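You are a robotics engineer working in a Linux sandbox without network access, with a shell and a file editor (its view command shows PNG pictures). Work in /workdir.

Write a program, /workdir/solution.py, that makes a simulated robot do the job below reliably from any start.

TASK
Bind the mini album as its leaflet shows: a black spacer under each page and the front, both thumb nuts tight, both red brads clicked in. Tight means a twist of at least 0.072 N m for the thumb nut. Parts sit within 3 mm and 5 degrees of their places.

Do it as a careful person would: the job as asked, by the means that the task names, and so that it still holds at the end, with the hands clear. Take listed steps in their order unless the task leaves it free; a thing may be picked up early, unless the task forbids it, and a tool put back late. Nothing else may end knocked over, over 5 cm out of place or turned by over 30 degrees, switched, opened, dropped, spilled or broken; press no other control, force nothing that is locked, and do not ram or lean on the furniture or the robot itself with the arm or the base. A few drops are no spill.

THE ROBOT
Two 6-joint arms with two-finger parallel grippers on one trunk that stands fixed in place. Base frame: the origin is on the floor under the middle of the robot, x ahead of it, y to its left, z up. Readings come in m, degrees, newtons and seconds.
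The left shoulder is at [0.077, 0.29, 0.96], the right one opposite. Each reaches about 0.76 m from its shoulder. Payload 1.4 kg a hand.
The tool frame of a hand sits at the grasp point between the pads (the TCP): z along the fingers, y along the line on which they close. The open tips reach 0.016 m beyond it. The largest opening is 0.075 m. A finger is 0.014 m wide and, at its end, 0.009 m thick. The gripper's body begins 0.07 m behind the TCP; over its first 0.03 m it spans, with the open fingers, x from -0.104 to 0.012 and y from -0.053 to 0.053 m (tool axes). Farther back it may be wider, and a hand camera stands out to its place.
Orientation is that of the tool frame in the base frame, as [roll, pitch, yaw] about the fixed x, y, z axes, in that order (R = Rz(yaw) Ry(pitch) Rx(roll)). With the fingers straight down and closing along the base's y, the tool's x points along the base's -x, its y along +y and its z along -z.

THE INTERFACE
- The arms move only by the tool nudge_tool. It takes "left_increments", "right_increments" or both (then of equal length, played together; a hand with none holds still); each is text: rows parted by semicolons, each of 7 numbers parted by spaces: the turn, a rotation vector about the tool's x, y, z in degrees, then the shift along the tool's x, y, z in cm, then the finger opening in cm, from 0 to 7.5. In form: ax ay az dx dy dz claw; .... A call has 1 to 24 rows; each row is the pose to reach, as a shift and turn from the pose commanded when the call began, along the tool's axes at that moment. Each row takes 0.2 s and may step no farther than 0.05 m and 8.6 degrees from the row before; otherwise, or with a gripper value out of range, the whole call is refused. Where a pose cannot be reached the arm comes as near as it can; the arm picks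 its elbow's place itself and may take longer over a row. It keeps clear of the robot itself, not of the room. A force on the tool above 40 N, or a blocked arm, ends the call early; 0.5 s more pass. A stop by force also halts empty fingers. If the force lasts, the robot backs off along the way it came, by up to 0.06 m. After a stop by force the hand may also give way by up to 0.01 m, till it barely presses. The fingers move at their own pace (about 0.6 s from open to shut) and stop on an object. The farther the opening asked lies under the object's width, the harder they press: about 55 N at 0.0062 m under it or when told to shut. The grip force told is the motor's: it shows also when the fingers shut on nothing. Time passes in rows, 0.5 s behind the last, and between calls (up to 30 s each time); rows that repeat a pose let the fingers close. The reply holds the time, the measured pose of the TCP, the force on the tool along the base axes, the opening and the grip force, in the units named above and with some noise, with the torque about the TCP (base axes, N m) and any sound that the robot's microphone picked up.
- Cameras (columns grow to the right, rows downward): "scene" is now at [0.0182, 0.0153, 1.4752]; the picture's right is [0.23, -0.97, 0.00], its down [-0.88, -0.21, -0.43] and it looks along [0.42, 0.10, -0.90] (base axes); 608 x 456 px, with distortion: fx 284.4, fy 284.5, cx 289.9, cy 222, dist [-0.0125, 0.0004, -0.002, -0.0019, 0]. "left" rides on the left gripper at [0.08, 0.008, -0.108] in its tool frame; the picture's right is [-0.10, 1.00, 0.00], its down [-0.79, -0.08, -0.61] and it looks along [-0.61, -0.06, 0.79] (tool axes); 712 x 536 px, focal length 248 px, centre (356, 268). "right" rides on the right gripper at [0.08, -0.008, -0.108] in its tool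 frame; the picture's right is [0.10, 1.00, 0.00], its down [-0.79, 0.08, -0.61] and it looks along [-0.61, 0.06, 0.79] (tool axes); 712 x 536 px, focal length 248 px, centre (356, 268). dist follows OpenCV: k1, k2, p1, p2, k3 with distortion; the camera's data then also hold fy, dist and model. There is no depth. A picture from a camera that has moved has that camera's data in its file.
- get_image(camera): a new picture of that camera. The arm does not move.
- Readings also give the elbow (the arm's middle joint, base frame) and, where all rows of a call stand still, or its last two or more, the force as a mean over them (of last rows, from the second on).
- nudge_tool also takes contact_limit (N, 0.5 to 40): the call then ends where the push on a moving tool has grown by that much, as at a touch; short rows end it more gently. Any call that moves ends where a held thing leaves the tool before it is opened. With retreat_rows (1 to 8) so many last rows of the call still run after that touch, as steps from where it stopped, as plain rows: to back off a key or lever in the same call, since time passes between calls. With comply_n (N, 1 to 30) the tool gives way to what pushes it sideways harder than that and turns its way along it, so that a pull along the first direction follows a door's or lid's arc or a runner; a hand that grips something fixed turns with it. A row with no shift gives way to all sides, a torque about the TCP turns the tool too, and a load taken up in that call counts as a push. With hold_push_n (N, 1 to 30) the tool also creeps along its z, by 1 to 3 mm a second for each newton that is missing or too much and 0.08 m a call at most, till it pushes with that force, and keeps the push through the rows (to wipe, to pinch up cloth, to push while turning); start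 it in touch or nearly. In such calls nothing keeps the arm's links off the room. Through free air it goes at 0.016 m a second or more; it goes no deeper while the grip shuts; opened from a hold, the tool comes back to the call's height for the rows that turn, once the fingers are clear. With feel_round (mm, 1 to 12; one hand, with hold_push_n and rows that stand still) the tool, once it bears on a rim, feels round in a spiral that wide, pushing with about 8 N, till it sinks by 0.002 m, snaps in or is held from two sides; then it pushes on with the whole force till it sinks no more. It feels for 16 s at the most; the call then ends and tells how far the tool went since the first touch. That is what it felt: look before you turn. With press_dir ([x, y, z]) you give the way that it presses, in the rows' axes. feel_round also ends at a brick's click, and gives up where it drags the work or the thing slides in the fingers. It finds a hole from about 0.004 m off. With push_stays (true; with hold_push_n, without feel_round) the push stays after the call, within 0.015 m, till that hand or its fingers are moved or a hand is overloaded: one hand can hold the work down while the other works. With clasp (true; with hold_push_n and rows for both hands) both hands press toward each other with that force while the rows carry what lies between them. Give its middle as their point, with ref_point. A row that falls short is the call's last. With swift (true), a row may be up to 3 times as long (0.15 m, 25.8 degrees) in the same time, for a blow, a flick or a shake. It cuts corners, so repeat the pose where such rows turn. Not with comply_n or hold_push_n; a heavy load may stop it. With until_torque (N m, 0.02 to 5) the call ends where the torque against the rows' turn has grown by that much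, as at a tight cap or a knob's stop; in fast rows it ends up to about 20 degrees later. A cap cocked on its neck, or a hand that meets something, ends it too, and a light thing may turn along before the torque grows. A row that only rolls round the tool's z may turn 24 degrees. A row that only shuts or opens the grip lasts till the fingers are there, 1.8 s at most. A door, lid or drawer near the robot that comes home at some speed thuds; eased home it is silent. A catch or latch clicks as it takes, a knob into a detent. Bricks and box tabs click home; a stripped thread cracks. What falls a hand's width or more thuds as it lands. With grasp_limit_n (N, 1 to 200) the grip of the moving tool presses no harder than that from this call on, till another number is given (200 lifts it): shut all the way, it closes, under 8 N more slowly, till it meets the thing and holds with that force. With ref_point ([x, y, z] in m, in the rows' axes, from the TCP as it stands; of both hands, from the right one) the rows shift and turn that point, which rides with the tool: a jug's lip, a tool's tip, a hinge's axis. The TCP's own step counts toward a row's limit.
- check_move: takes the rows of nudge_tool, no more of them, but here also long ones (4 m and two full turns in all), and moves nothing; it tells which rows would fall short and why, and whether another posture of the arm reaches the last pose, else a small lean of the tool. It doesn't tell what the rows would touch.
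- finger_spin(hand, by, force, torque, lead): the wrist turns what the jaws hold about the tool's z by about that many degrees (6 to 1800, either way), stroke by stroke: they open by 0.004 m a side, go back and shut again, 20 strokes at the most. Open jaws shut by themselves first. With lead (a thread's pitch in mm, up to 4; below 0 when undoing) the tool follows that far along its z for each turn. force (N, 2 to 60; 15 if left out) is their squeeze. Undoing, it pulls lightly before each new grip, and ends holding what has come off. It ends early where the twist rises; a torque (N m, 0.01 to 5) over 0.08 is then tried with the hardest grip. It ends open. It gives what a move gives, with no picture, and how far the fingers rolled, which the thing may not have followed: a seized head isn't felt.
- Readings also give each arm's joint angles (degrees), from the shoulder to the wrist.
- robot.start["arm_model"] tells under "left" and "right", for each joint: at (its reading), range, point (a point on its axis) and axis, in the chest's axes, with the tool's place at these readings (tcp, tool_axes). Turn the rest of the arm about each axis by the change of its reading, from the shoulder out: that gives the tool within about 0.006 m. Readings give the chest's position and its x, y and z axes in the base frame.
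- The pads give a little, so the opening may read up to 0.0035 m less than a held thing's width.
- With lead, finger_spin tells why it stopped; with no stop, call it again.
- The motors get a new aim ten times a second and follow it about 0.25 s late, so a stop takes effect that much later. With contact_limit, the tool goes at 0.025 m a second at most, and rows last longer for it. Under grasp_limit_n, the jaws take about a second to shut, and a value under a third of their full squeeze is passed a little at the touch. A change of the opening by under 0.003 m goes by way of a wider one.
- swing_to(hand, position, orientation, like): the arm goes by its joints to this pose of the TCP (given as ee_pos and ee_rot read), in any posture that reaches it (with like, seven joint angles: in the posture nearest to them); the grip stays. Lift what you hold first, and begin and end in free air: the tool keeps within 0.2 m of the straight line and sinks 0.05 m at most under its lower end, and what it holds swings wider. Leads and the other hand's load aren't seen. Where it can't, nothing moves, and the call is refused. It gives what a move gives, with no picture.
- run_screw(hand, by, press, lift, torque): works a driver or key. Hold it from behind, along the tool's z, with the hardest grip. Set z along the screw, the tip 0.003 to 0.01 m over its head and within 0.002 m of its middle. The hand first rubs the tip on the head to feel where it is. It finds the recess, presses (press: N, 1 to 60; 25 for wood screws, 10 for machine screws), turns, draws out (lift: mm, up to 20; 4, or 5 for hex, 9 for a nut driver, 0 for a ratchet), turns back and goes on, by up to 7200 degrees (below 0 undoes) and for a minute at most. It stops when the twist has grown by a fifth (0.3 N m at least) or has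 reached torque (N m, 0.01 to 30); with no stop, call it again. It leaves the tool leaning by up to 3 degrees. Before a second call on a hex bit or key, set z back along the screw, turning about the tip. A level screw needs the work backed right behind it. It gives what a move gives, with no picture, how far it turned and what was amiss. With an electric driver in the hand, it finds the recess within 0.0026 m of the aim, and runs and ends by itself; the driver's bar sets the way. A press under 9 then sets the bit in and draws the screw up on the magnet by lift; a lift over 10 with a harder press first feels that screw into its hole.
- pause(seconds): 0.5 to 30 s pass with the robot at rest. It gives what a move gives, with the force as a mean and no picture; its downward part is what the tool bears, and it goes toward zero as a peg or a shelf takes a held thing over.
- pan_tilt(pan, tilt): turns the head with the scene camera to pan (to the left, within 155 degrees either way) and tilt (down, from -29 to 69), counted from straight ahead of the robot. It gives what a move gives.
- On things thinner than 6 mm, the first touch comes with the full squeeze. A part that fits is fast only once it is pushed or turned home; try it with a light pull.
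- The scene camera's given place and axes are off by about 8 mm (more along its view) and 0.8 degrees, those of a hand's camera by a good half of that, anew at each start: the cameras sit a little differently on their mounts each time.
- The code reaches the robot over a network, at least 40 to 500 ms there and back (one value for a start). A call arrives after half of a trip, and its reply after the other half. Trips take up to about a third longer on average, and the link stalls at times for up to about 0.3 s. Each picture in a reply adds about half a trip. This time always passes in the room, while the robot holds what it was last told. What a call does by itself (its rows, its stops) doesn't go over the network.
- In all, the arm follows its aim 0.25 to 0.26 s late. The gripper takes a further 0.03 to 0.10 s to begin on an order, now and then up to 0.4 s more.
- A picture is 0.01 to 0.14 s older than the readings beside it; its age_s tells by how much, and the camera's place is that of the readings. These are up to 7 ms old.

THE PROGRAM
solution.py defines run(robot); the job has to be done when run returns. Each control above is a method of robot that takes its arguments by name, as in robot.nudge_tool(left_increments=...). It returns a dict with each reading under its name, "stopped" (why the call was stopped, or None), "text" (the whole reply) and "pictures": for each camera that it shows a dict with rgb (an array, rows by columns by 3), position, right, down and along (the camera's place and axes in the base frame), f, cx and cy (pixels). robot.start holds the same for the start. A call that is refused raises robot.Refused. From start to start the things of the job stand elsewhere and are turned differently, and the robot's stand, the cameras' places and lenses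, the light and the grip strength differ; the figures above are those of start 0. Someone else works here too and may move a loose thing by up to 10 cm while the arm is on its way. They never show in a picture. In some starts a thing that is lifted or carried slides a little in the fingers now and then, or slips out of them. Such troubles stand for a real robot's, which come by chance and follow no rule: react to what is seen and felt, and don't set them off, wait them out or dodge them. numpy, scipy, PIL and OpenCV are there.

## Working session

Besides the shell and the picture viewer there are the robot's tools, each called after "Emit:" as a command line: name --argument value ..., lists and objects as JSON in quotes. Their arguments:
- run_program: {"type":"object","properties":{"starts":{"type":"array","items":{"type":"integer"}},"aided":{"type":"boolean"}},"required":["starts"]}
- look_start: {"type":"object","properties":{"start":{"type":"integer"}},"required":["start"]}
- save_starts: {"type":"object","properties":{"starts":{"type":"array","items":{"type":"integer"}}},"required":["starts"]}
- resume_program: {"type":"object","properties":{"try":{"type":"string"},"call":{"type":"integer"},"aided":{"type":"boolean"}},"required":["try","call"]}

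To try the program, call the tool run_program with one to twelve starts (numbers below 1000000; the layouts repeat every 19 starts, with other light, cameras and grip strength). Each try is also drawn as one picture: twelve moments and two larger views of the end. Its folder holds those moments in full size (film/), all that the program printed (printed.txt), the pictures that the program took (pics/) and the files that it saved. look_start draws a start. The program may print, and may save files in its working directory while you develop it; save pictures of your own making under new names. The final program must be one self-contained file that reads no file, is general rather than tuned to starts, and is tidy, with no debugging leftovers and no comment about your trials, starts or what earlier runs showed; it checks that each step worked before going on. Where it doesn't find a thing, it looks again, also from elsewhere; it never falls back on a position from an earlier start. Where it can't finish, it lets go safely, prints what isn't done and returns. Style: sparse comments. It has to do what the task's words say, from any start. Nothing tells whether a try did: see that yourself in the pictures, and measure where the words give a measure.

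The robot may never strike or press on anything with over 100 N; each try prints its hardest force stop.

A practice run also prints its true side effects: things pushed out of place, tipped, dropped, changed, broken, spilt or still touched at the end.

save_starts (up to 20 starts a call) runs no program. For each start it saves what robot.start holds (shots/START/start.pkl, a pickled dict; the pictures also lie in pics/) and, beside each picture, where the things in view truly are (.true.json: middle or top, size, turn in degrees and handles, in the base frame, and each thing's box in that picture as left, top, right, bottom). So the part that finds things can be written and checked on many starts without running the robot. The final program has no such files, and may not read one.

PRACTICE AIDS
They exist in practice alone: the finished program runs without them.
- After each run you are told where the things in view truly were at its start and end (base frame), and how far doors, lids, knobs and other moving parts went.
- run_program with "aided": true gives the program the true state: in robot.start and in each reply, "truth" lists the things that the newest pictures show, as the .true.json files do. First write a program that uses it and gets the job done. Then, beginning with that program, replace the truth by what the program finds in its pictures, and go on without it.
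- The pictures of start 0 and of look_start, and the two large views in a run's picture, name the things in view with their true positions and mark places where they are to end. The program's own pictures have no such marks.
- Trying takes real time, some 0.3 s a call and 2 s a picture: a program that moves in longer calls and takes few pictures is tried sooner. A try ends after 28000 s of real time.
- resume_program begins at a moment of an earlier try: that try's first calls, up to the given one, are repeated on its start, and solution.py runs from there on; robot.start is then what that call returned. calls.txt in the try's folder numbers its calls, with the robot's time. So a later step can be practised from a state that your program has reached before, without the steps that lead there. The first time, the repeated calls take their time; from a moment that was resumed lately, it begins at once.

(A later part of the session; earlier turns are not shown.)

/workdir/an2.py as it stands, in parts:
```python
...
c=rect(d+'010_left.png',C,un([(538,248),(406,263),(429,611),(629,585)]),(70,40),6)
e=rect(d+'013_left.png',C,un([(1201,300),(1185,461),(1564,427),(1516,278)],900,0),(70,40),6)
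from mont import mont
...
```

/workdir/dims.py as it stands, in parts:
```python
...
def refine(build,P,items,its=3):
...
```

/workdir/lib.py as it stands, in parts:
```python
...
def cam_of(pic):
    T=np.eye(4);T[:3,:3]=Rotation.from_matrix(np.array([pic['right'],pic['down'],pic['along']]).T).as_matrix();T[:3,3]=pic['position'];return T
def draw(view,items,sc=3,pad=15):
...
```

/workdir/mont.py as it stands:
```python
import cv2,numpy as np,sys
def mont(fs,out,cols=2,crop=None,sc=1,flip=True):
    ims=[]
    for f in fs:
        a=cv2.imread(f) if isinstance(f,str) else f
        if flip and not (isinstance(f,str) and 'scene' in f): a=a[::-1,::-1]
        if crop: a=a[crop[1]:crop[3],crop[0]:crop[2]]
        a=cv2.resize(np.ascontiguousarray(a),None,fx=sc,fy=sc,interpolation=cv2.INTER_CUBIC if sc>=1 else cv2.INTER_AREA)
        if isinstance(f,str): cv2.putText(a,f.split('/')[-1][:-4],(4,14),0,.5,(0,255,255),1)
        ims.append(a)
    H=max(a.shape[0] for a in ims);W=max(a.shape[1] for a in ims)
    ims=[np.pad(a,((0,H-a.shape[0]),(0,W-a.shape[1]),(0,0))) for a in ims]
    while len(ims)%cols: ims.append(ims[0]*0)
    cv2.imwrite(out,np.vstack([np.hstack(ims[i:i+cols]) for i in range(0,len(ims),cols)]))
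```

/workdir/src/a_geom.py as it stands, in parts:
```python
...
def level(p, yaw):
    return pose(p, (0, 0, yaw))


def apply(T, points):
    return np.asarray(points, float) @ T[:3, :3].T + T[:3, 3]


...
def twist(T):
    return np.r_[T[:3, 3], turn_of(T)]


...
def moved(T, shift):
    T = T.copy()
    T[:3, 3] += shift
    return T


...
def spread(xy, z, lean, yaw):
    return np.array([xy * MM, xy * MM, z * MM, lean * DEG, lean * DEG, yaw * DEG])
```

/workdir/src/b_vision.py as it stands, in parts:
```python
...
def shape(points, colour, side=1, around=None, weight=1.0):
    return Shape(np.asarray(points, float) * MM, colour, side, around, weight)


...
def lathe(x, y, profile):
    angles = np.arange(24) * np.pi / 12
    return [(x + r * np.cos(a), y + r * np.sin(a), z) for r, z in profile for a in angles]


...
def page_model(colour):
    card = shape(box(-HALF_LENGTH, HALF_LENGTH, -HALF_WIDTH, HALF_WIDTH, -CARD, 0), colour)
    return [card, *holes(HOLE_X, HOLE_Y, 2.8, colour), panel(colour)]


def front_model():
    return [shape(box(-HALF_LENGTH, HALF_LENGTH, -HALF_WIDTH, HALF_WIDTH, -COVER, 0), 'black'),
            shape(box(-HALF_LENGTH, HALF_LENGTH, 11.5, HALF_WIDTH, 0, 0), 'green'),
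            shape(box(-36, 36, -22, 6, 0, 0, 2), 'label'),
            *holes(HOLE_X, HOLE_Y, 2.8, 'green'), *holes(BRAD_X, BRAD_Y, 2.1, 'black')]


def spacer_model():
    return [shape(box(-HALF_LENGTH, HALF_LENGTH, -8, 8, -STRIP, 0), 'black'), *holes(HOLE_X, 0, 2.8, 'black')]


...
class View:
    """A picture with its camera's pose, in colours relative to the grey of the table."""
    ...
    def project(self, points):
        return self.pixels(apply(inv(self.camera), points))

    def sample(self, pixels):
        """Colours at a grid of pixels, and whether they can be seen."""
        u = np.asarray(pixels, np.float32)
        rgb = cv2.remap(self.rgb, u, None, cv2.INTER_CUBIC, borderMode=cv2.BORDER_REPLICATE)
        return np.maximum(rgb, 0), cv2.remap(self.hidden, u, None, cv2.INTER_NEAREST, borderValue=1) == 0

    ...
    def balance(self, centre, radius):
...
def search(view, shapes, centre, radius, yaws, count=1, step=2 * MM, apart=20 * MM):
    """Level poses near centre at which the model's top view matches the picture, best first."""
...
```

View /workdir/v/a.png

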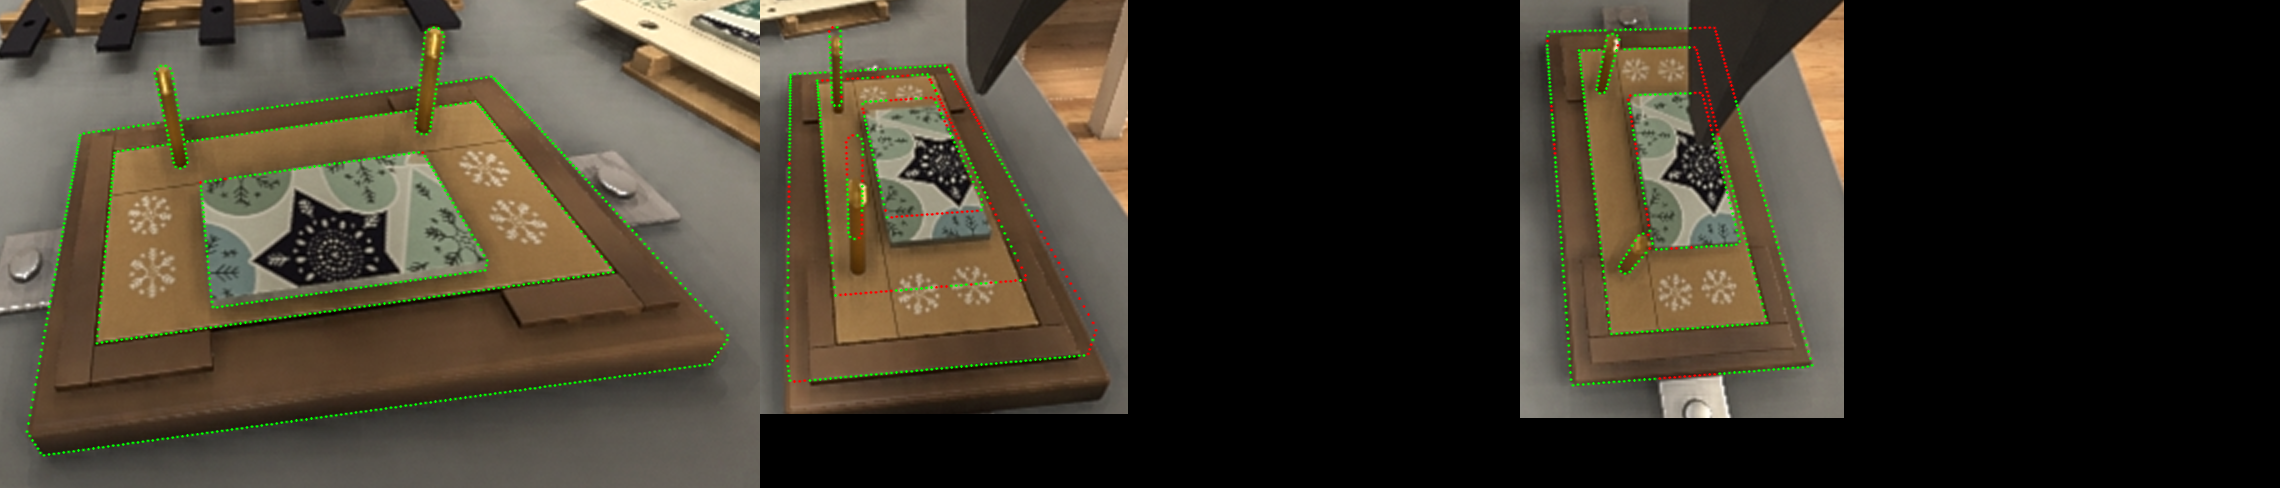

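```bash
cd /workdir; ls runs/003_start0/film; python3 -c "
import cv2
a=cv2.imread('runs/002_start0/film.png');print(a.shape)
cv2.imwrite('v/a.png',cv2.resize(a,None,fx=.8,fy=.8,interpolation=cv2.INTER_AREA))"
```

```text
00_0s.png
01_25s.png
02_41s.png
03_61s.png
04_77s.png
05_98s.png
06_116s.png
07_144s.png
08_173s.png
09_215s.png
10_251s.png
11_298s.png
(1000, 1280, 3)
```

View /workdir/v/a.png

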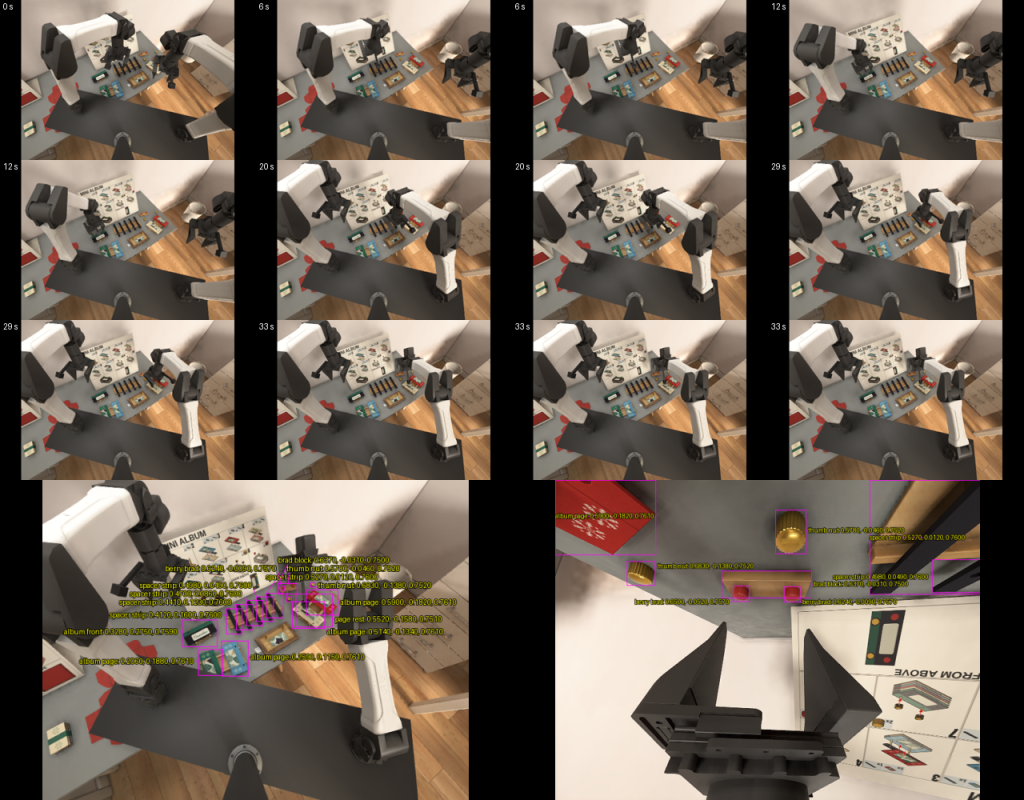

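```bash
cd /workdir; python3 - <<'EOF'
from lib import *
def rays(f,pts):
    j=json.load(open(f));return [(np.array(j['position']),np.array(j['along'])+np.array(j['right'])*(u-j['cx'])/j['f']+np.array(j['down'])*(v-j['cy'])/j['f']) for u,v in pts]
np.set_printoptions(precision=3)
for z in (.90,.91,.92):
    print(z,[o+d*(z-o[2])/d[2] for o,d in rays('shots/1/pics/000_scene.json',[(110,282),(477,281)])+rays('shots/4/pics/000_scene.json',[(150,257),(500,318)])])
for z in (.89,.90,.91,.92):
    print(z,[o+d*(z-o[2])/d[2] for o,d in rays('runs/002_start0/pics/010_left.json',[(711-130,535-130-225),(711-130-135,535-130-350)])])
EOF
cat > solution.py <<'EOF'
import numpy as np, time, pickle
from scipy.spatial.transform import Rotation as Rot
def down(yaw,tilt=0):
    return (Rot.from_euler('z',yaw,degrees=True)*Rot.from_euler('y',-tilt,degrees=True)).as_matrix()@np.diag([-1.,1,-1])
def run(robot):
    S=dict(robot.start)
    def pose(h): return np.array(S[h+'_ee_pos']),Rot.from_euler('xyz',S[h+'_ee_rot'],degrees=True).as_matrix()
    def row(h,p,R,k=1):
        p0,R0=pose(h)
        return ' '.join('%.3f'%x for x in np.r_[Rot.from_matrix(R0.T@R).as_rotvec()*180/np.pi*k,R0.T@(np.array(p)-p0)*100*k,7.5])
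    def go(h,p,R):
        r=robot.nudge_tool(**{h+'_increments':';'.join(row(h,p,R,k/22) for k in range(1,23))});S.update(r)
        print('GO',[l for l in r['text'].split('\n') if not l.startswith(('left_','right_','chest','head'))])
    def chk(h,*P):
        r=robot.check_move(**{h+'_increments':';'.join(row(h,p,down(y,t)) for p,y,t in P)})
        print(h,P[-1],r['text'][:330].replace('\n',' | '))
        return r
    go('right',(.3,-.3,1.0),down(0))
    go('left',(.32,.22,.85),down(-135))
    for x,z,t in [(.205,.77,0),(.225,.77,0),(.225,.77,10),(.225,.82,10),(.24,.82,10),(.24,.86,0)]:
        r=chk('left',((.3,.2,z),-135,t),((x,.17,z),-135,t))
    print(r.keys())
    go('left',(.3,.35,1.0),down(0))
    go('right',(.35,.1,.85),down(45,15))
    for x,z,t in [(.205,.77,0),(.205,.77,20),(.225,.77,15),(.225,.80,15),(.225,.83,15)]:
        chk('right',((.3,.2,z),45,t),((x,.19,z),45,t))
    go('right',(.55,-.06,.85),down(22,40))
    for r_,t in [(.66,45),(.675,45),(.69,50),(.70,55),(.715,60)]:
        chk('right',((.06+r_*np.cos(.36),-.3+r_*np.sin(.36),.77),21,t))
    go('right',(.377,-.026,.85),down(45,-15))
    go('right',(.377,-.026,.84),down(90,0))
EOF
```

```text
0.9 [array([0.16 , 0.394, 0.9  ]), array([ 0.148, -0.417,  0.9  ]), array([0.165, 0.348, 0.9  ]), array([ 0.171, -0.38 ,  0.9  ])]
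0.91 [array([0.157, 0.387, 0.91 ]), array([ 0.146, -0.41 ,  0.91 ]), array([0.163, 0.342, 0.91 ]), array([ 0.169, -0.373,  0.91 ])]
0.92 [array([0.155, 0.38 , 0.92 ]), array([ 0.144, -0.403,  0.92 ]), array([0.16 , 0.336, 0.92 ]), array([ 0.166, -0.367,  0.92 ])]
0.89 [array([0.185, 0.107, 0.89 ]), array([0.185, 0.081, 0.89 ])]
0.9 [array([0.187, 0.098, 0.9  ]), array([0.186, 0.079, 0.9  ])]
0.91 [array([0.188, 0.088, 0.91 ]), array([0.188, 0.076, 0.91 ])]
0.92 [array([0.19 , 0.079, 0.92 ]), array([0.19 , 0.074, 0.92 ])]
```

Emit:
run_program --starts '[0]'

```text
start 0: the program ran to its end; ended at 36 s after 23 calls; force stops 0; side effects: none; picture: runs/004_start0/film.png
truly, at the start (base frame, m): spacer strip middle [0.412, 0.16, 0.76], turned 38.0 degrees; album page middle [0.259, 0.115, 0.761], turned -143.0 degrees; spacer strip middle [0.441, 0.123, 0.76], turned 38.0 degrees; album page middle [0.59, -0.182, 0.761], turned 58.0 degrees; spacer strip middle [0.47, 0.086, 0.76], turned 38.0 degrees; album page middle [0.514, -0.134, 0.761], turned 58.0 degrees; spacer strip middle [0.498, 0.049, 0.76], turned 38.0 degrees; album page middle [0.206, 0.188, 0.761], turned -143.0 degrees; spacer strip middle [0.527, 0.012, 0.76], turned 38.0 degrees; album front middle [0.328, 0.275, 0.759], turned -45.0 degrees; thumb nut middle [0.578, -0.046, 0.752], turned -148.0 degrees; berry brad middle [0.624, -0.009, 0.757], turned -148.0 degrees; thumb nut middle [0.683, -0.138, 0.752], turned -134.0 degrees; berry brad middle [0.65, -0.052, 0.757], turned -148.0 degrees; page rest middle [0.233, 0.152, 0.751], turned -53.0 degrees; album back middle [0.377, -0.026, 0.778], turned -45.0 degrees
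truly, at the end (base frame, m): spacer strip middle [0.412, 0.16, 0.76], turned 38.0 degrees; album page middle [0.259, 0.115, 0.761], turned -143.0 degrees; spacer strip middle [0.441, 0.123, 0.76], turned 38.0 degrees; album page middle [0.59, -0.182, 0.761], turned 58.0 degrees; spacer strip middle [0.47, 0.086, 0.76], turned 38.0 degrees; album page middle [0.514, -0.134, 0.761], turned 58.0 degrees; spacer strip middle [0.498, 0.049, 0.76], turned 38.0 degrees; album page middle [0.206, 0.188, 0.761], turned -143.0 degrees; spacer strip middle [0.527, 0.012, 0.76], turned 38.0 degrees; album front middle [0.328, 0.275, 0.759], turned -45.0 degrees; thumb nut middle [0.578, -0.046, 0.752], turned -148.0 degrees; berry brad middle [0.624, -0.009, 0.757], turned -148.0 degrees; album back middle [0.377, -0.026, 0.778], turned -45.0 degrees; spacer rest middle [0.47, 0.086, 0.751], turned -52.0 degrees; page rest middle [0.552, -0.158, 0.751], turned -32.0 degrees; page rest middle [0.233, 0.152, 0.751], turned -53.0 degrees
truly, parts that move: red gift box right lid wing turns from 90 (shut) to 0 (open) degrees: 0 at the start, 0 to 0 on the way, 0 at the end
 every row is in reach
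dict_keys(['stopped', 'text', 'every row is in reach', 'pictures'])
GO ['t: 15.3', "left joints allow a turn about the tool's z of: [110.0, -130.0]"]
GO ['t: 20.3', "right joints allow a turn about the tool's z of: [110.0, -130.0]"]
right ((0.205, 0.19, 0.77), 45, 0) right hand would fall short: row 1, 2 (row 1: the arm can't take that pose from this posture; short by 0.079 m and 8.0 degrees; no clear posture reaches the last pose from here; it does with the tool turned by [21.0, 21.0, 0.0] degrees about the base axes)
right ((0.205, 0.19, 0.77), 45, 20) right hand would fall short: row 2 (row 2: the arm would meet the robot's body; short by 0.058 m and 0.0 degrees; no clear posture reaches the last pose from here)
right ((0.225, 0.19, 0.77), 45, 15) right hand would fall short: row 1, 2 (row 1: the arm can't take that pose from this posture; short by 0.003 m and 0.0 degrees; no clear posture reaches the last pose from here; it does with the tool turned by [0.0, 15.0, 3.0] degrees about the base axes)
right ((0.225, 0.19, 0.8), 45, 15) right hand would fall short: row 1 (row 1: the arm can't take that pose from this posture; short by 0.01 m and 0.0 degrees; no clear posture reaches the last pose from here; it does with the tool turned by [0.0, 15.0, 3.0] degrees about the base axes)
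right ((0.225, 0.19, 0.83), 45, 15) right hand would fall short: row 1, 2 (row 1: the arm can't take that pose from this posture; short by 0.02 m and 0.0 degrees; another posture of the arm reaches the last pose)
GO ['t: 25.5', "right joints allow a turn about the tool's z of: [110.0, -120.0]"]
right ((np.float64(0.6776919036274369), np.float64(-0.06749900603844061), 0.77), 21, 45) every row is in reach
right ((np.float64(0.691730355982606), np.float64(-0.062214892539314254), 0.77), 21, 45) every row is in reach
right ((np.float64(0.7057688083377749), np.float64(-0.05693077904018795), 0.77), 21, 50) every row is in reach
right ((np.float64(0.7151277765745543), np.float64(-0.053408036707437045), 0.77), 21, 55) every row is in reach
right ((np.float64(0.7291662289297234), np.float64(-0.048123923208310715), 0.77), 21, 60) every row is in reach
GO ['t: 30.6', 'right hand out of reach, approached as far as the arm can: row 21 (row 21: joint 4 at its end (1 is at the shoulder); short by 0.006 m and 3.0 degrees)', "right joints allow a turn about the tool's z of: [120.0, -110.0]"]
GO ['t: 35.5', "right joints allow a turn about the tool's z of: [170.0, -70.0]"]
```

```bash
cd /workdir; head -c 2500 runs/004_start0/printed.txt
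```

```text
GO ['t: 5.0', "right joints allow a turn about the tool's z of: [120.0, -120.0]"]
GO ['t: 10.0', "left joints allow a turn about the tool's z of: [0.0, -240.0]"]
left ((0.205, 0.17, 0.77), -135, 0) left hand would fall short: row 2 (row 2: the arm would meet the robot's body; short by 0.075 m and 0.0 degrees; no clear posture reaches the last pose from here)
left ((0.225, 0.17, 0.77), -135, 0) left hand would fall short: row 2 (row 2: the arm would meet the robot's body; short by 0.056 m and 0.0 degrees; no clear posture reaches the last pose from here)
left ((0.225, 0.17, 0.77), -135, 10) left hand would fall short: row 2 (row 2: the arm would meet the robot's body; short by 0.048 m and 0.0 degrees; no clear posture reaches the last pose from here; it does with the tool turned by [0.0, 30.0, -4.0] degrees about the base axes)
left ((0.225, 0.17, 0.82), -135, 10) left hand would fall short: row 2 (row 2: the arm would meet the robot's body; short by 0.014 m and 0.0 degrees; no clear posture reaches the last pose from here; it does with the tool turned by [0.0, 15.0, -2.0] degrees about the base axes)
left ((0.24, 0.17, 0.82), -135, 10) every row is in reach
left ((0.24, 0.17, 0.86), -135, 0) every row is in reach
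dict_keys(['stopped', 'text', 'every row is in reach', 'pictures'])
GO ['t: 15.3', "left joints allow a turn about the tool's z of: [110.0, -130.0]"]
GO ['t: 20.3', "right joints allow a turn about the tool's z of: [110.0, -130.0]"]
right ((0.205, 0.19, 0.77), 45, 0) right hand would fall short: row 1, 2 (row 1: the arm can't take that pose from this posture; short by 0.079 m and 8.0 degrees; no clear posture reaches the last pose from here; it does with the tool turned by [21.0, 21.0, 0.0] degrees about the base axes)
right ((0.205, 0.19, 0.77), 45, 20) right hand would fall short: row 2 (row 2: the arm would meet the robot's body; short by 0.058 m and 0.0 degrees; no clear posture reaches the last pose from here)
right ((0.225, 0.19, 0.77), 45, 15) right hand would fall short: row 1, 2 (row 1: the arm can't take that pose from this posture; short by 0.003 m and 0.0 degrees; no clear posture reaches the last pose from here; it does with the tool turned by [0.0, 15.0, 3.0] degrees about the base axes)
right ((0.225, 0.19, 0.8), 45, 15) right hand would fall short: row 1 (row 1: the arm can't take that pose from this posture; short by 0.01 m and 0.0 degrees; no clear posture reaches the last pose from here; it does with the tool turned by [0.0, 15.
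```

```bash
cd /workdir; cat > solution.py <<'EOF'
import numpy as np, time, re
from scipy.spatial.transform import Rotation as Rot
def down(yaw,tilt=0):
    return (Rot.from_euler('z',yaw,degrees=True)*Rot.from_euler('y',-tilt,degrees=True)).as_matrix()@np.diag([-1.,1,-1])
def run(robot):
    S=dict(robot.start);O=open('o.txt','w')
    def pose(h): return np.array(S[h+'_ee_pos']),Rot.from_euler('xyz',S[h+'_ee_rot'],degrees=True).as_matrix()
    def row(h,p,R,k=1):
        p0,R0=pose(h)
        return ' '.join('%.3f'%x for x in np.r_[Rot.from_matrix(R0.T@R).as_rotvec()*180/np.pi*k,R0.T@(np.array(p)-p0)*100*k,7.5])
    def go(h,p,R):
        r=robot.nudge_tool(**{h+'_increments':';'.join(row(h,p,R,k/22) for k in range(1,23))});S.update(r)
    def scan(h,y,t,z,yy=.18):
        xs=np.arange(.31,.14,-.01)
        r=robot.check_move(**{h+'_increments':';'.join(row(h,(x,yy if h=='left' else yy-.03,z),down(y,t)) for x in xs)})['text']
        m=re.search(r"row (\d+): the arm would meet the robot's body; short by ([\d.]+)",r)
        return '%.3f'%(xs[int(m[1])-1]+float(m[2])) if m else 'ok' if 'every' in r else '?'+r[30:140]
    go('right',(.3,-.3,1.0),down(0))
    go('left',(.32,.22,.85),down(-100))
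    for y in (-126,-140):
        for z in (.77,.80): print('left',y,z,[(t,scan('left',y,t,z)) for t in (0,15,25,35,45)],file=O)
    go('left',(.32,.22,.85),down(45))
    for y in (27,45,54):
        for z in (.77,.80): print('left',y,z,[(t,scan('left',y,t,z)) for t in (-30,-20,-10,0,15,30)],file=O)
    go('left',(.32,.22,.85),down(0))
    for y in (-90,-45,0,90):
        for z in (.77,): print('left',y,z,[(t,scan('left',y,t,z)) for t in (-20,0,20)],file=O)
    go('left',(.3,.35,1.0),down(0))
    go('right',(.35,.1,.85),down(45,15))
    for y in (45,):
        for z in (.77,): print('right',y,z,[(t,scan('right',y,t,z)) for t in (15,25,35,42)],file=O)
    O.close()
EOF
```

```text
(no output)
```

Emit:
run_program --starts '[0]'

```text
start 0: the program ran to its end; ended at 35 s after 78 calls; force stops 0; side effects: none; picture: runs/005_start0/film.png
truly, at the start (base frame, m): spacer strip middle [0.412, 0.16, 0.76], turned 38.0 degrees; album page middle [0.259, 0.115, 0.761], turned -143.0 degrees; spacer strip middle [0.441, 0.123, 0.76], turned 38.0 degrees; album page middle [0.59, -0.182, 0.761], turned 58.0 degrees; spacer strip middle [0.47, 0.086, 0.76], turned 38.0 degrees; album page middle [0.514, -0.134, 0.761], turned 58.0 degrees; spacer strip middle [0.498, 0.049, 0.76], turned 38.0 degrees; album page middle [0.206, 0.188, 0.761], turned -143.0 degrees; spacer strip middle [0.527, 0.012, 0.76], turned 38.0 degrees; album front middle [0.328, 0.275, 0.759], turned -45.0 degrees; thumb nut middle [0.578, -0.046, 0.752], turned -148.0 degrees; berry brad middle [0.624, -0.009, 0.757], turned -148.0 degrees; thumb nut middle [0.683, -0.138, 0.752], turned -134.0 degrees; berry brad middle [0.65, -0.052, 0.757], turned -148.0 degrees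; page rest middle [0.233, 0.152, 0.751], turned -53.0 degrees; album back middle [0.377, -0.026, 0.778], turned -45.0 degrees
truly, at the end (base frame, m): spacer strip middle [0.412, 0.16, 0.76], turned 38.0 degrees; album page middle [0.259, 0.115, 0.761], turned -143.0 degrees; spacer strip middle [0.441, 0.123, 0.76], turned 38.0 degrees; album page middle [0.59, -0.182, 0.761], turned 58.0 degrees; spacer strip middle [0.47, 0.086, 0.76], turned 38.0 degrees; album page middle [0.514, -0.134, 0.761], turned 58.0 degrees; spacer strip middle [0.498, 0.049, 0.76], turned 38.0 degrees; album page middle [0.206, 0.188, 0.761], turned -143.0 degrees; spacer strip middle [0.527, 0.012, 0.76], turned 38.0 degrees; album front middle [0.328, 0.275, 0.759], turned -45.0 degrees; thumb nut middle [0.578, -0.046, 0.752], turned -148.0 degrees; berry brad middle [0.624, -0.009, 0.757], turned -148.0 degrees; thumb nut middle [0.683, -0.138, 0.752], turned -134.0 degrees; berry brad middle [0.65, -0.052, 0.757], turned -148.0 degrees; spacer rest middle [0.47, 0.086, 0.751], turned -52.0 degrees; album back middle [0.377, -0.026, 0.778], turned -45.0 degrees
truly, parts that move: red gift box right lid wing turns from 90 (shut) to 0 (open) degrees: 0 at the start, 0 to 0 on the way, 0 at the end
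```

```bash
cd /workdir; cat runs/005_start0/o.txt
```

```text
left -126 0.77 [(0, '0.272'), (15, '0.262'), (25, '0.255'), (35, '0.242'), (45, '?w 1, 2, 3, 4, 5, 6, 7, 8, 9, 10, 11, 12, 13, 14, 15, 16, 17 (row 1: joint 6 at its end (1 is at the shoulder);')]
left -126 0.8 [(0, '0.272'), (15, '0.254'), (25, '0.240'), (35, '0.230'), (45, '?w 1, 2, 3, 4, 5, 6, 7, 8, 9, 10, 11, 12, 13, 14, 15, 16, 17 (row 1: joint 6 at its end (1 is at the shoulder);')]
left -140 0.77 [(0, '0.279'), (15, '0.266'), (25, '?w 1, 2, 3, 4, 5, 7, 8, 9, 10, 11, 12, 13, 14, 15, 16, 17 (row 1: joint 6 at its end (1 is at the shoulder); sh'), (35, '?w 1, 2, 3, 4, 5, 6, 7, 8, 9, 10, 11, 12, 13, 14, 15, 16, 17 (row 1: joint 6 at its end (1 is at the shoulder);'), (45, '?w 1, 2, 3, 4, 5, 6, 7, 8, 9, 10, 11, 12, 13, 14, 15, 16, 17 (row 1: joint 6 at its end (1 is at the shoulder);')]
left -140 0.8 [(0, '0.279'), (15, '0.256'), (25, '?w 1, 2, 3, 4, 5, 9, 10, 11, 12, 13, 14, 15, 16, 17 (row 1: joint 6 at its end (1 is at the shoulder); short by'), (35, '?w 1, 2, 3, 4, 5, 6, 7, 8, 9, 10, 11, 12, 13, 14, 15, 16, 17 (row 1: joint 6 at its end (1 is at the shoulder);'), (45, '?w 1, 2, 3, 4, 5, 6, 7, 8, 9, 10, 11, 12, 13, 14, 15, 16, 17 (row 1: joint 6 at its end (1 is at the shoulder);')]
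left 27 0.77 [(-30, '0.182'), (-20, '0.188'), (-10, '0.192'), (0, '0.199'), (15, '0.279'), (30, '0.304')]
left 27 0.8 [(-30, '0.192'), (-20, '0.193'), (-10, '0.194'), (0, '0.199'), (15, '0.213'), (30, '0.304')]
left 45 0.77 [(-30, '0.198'), (-20, '0.204'), (-10, '0.207'), (0, '0.214'), (15, '0.262'), (30, '0.282')]
left 45 0.8 [(-30, '0.204'), (-20, '0.204'), (-10, '0.207'), (0, '0.214'), (15, '0.224'), (30, '0.282')]
left 54 0.77 [(-30, '0.207'), (-20, '0.210'), (-10, '0.214'), (0, '0.219'), (15, '0.250'), (30, '0.266')]
left 54 0.8 [(-30, '0.208'), (-20, '0.210'), (-10, '0.214'), (0, '0.219'), (15, '0.227'), (30, '0.266')]
left -90 0.77 [(-20, '0.228'), (0, '0.228'), (20, '0.228')]
left -45 0.77 [(-20, '0.205'), (0, '0.215'), (20, '0.261')]
left 0 0.77 [(-20, '0.164'), (0, '0.176'), (20, '0.302')]
left 90 0.77 [(-20, '0.228'), (0, '0.228'), (20, '?w 2, 3, 4, 5, 6, 7, 8, 9, 10, 11, 12, 13, 14, 15, 16, 17 (row 2: joint 6 at its end (1 is at the shoulder); sh')]
right 45 0.77 [(15, '0.254'), (25, '0.267'), (35, '0.273'), (42, '0.276')]
```

```bash
cd /workdir
cat > an11.py <<'EOF'
from dims import *
d='runs/002_start0/pics/'
def load(n,c):
    j=json.load(open(d+n+'.json'));j['rgb']=cv2.imread(d+n+'.png')[...,::-1];return View(j,cam_of(j)).balance(np.array(c),.13)
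ims=[]
def rect(v,T,r=(80,45),s=4):
    X,Y=np.meshgrid(np.arange(-r[0],r[0],1/s),np.arange(r[1],-r[1],-1/s))
    o=np.clip(v.sample(v.project(apply(T,np.dstack([X,Y,0*X])*MM)))[0][...,::-1]*125,0,255).astype('u1')
    for x in range(-r[0],r[0],10): cv2.line(o,((x+r[0])*s,0),((x+r[0])*s,8),(0,255,255)); cv2.putText(o,str(x),((x+r[0])*s-8,20),0,.35,(0,255,255))
    return o
for n,m,c,y in [('015_left',spacer_model(),(.412,.16,.762),38),('026_right',page_model('cream'),(.514,-.134,.76),58),('013_left',front_model(),(.328,.275,.761),-45),('010_left',page_model('blue'),(.259,.115,.76),-143)]:
    v=load(n,c);sc,T=search(v,m,np.array(c),.03,(y+np.arange(-9,10,3))*DEG)[0]
    f=fit(v,m,T,spread(6,8,5,4),(10,8,6,4,3,2,1.5));print(n,sc,f.score,twist(inv(level(c,y*DEG))@f.T)/spread(1,1,1,1))
    if n=='015_left':ims.append(rect(v,f.T@pose((0,0,-.004))))
    ims.append(draw(v,[(m,f.T)],2))
def block(l=40,w=12.5,h=10,r=7.4,hh=8,top=10.3,x=25): return [shape(box(-l,l,-w,w,-h,0),'pine')]+[shape(lathe(s*x,0,[(r,0),(r,hh),(r*.6,top)]),'red') for s in(-1,1)]
def nut(r=9,hh=11.5,top=13.5,r2=.6): return [shape(lathe(0,0,[(r,0),(r,hh),(r*r2,top)]),'brass')]
B=[];N=[]
for n in ('028_right','030_right','026_right','008_left'):
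    c=np.array((.637,-.031,.755));v=load(n,c)
    if 'right' in n: v.camera=moved(v.camera,(0,0,-.005))
    sc,T=search(v,block(),c,.05,(-58+np.arange(-9,10,3))*DEG)[0]
    f=fit(v,block(),T,spread(6,8,2,4),(10,8,6,4,3,2,1.5));print(n,sc,f.score,twist(inv(level(c,-58*DEG))@f.T)/spread(1,1,1,1));B.append([v,f.T,spread(6,8,2,4)])
    if 'right' in n:
      for c2 in ((.578,-.046,.745),(.683,-.138,.745)):
        T=f.T@inv(level(c,-58*DEG))@level(c2,0);g=fit(v,nut(),T,spread(3,1,.5,.1),(10,8,6,4,3,2,1.5));N.append([v,g.T,spread(3,.5,.3,.1)]);print('nut',g.score,twist(inv(T)@g.T)/spread(1,1,1,1))
P=refine(lambda **k:block(**k),dict(l=40,w=12.5,h=10,r=7.4,hh=8,top=10.3),B[:2],3)
Q=refine(lambda **k:nut(r=9,**k),dict(hh=11.5,top=13.5,r2=.6),N,3)
ims+=[draw(b[0],[(block(**P),b[1])],3) for b in B[:2]]+[draw(b[0],[(nut(**Q),b[1])],5) for b in N[2:3]]
mont(ims,'v/a.png',3)
EOF
python3 an11.py
```

```text
015_left 0.4524395167827606 0.981042654028436 [ -3.76 -12.19  -4.37  -1.16  -3.45   0.11]
026_right 0.4000481367111206 0.9884488448844885 [-4.19 -1.58  6.08  0.32  1.38  0.65]
013_left 0.4428560733795166 0.9197530864197531 [ 5.95  3.65 -5.69  6.88 -1.33  0.06]
010_left 0.4668501317501068 0.9843014128728415 [ 6.3  15.94 -0.7   3.83  1.33 -0.14]
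028_right 0.3383925259113312 0.8493150684931506 [-0.45 -6.22 -3.55  4.96 -0.21  0.94]
nut 0.2777777777777778 [-5.62 -3.8  -0.61  0.   -0.01  0.  ]
nut 0.8947368421052632 [ 2.86 -0.3   0.4  -0.06  0.02  0.  ]
030_right 0.33734309673309326 0.8167539267015707 [-0.44 -5.29 -3.07  5.62 -0.41  0.83]
nut 0.2875 [ 1.59  1.48 -1.1   0.04  0.06  0.  ]
nut 0.9433962264150944 [ 3.75 -1.24 -0.33 -0.09  0.2   0.  ]
026_right 0.24010536074638367 0.673469387755102 [ 2.31 -9.79  1.64  2.77 -0.97  1.57]
nut 0.9583333333333334 [ 4.14  4.87  0.5  -0.02  0.01  0.  ]
nut 1.0 [-2.24  2.82 -0.65 -0.    0.02  0.  ]
008_left 0.243443101644516 0.5512820512820513 [47.12 10.29  7.86 -0.54 -0.72  3.87]
0.333 {'l': 40.31, 'w': 13.21, 'h': 9.65, 'r': 7.24, 'hh': 8.28, 'top': 10.31}
0.279 {'l': 40.27, 'w': 13.7, 'h': 9.53, 'r': 7.18, 'hh': 8.25, 'top': 10.09}
0.293 {'l': 40.07, 'w': 14.04, 'h': 9.78, 'r': 7.15, 'hh': 8.0, 'top': 9.73}
0.419 {'hh': 11.13, 'top': 13.36, 'r2': 0.54}
0.384 {'hh': 10.89, 'top': 13.32, 'r2': 0.53}
0.367 {'hh': 10.73, 'top': 12.99, 'r2': 0.59}
```

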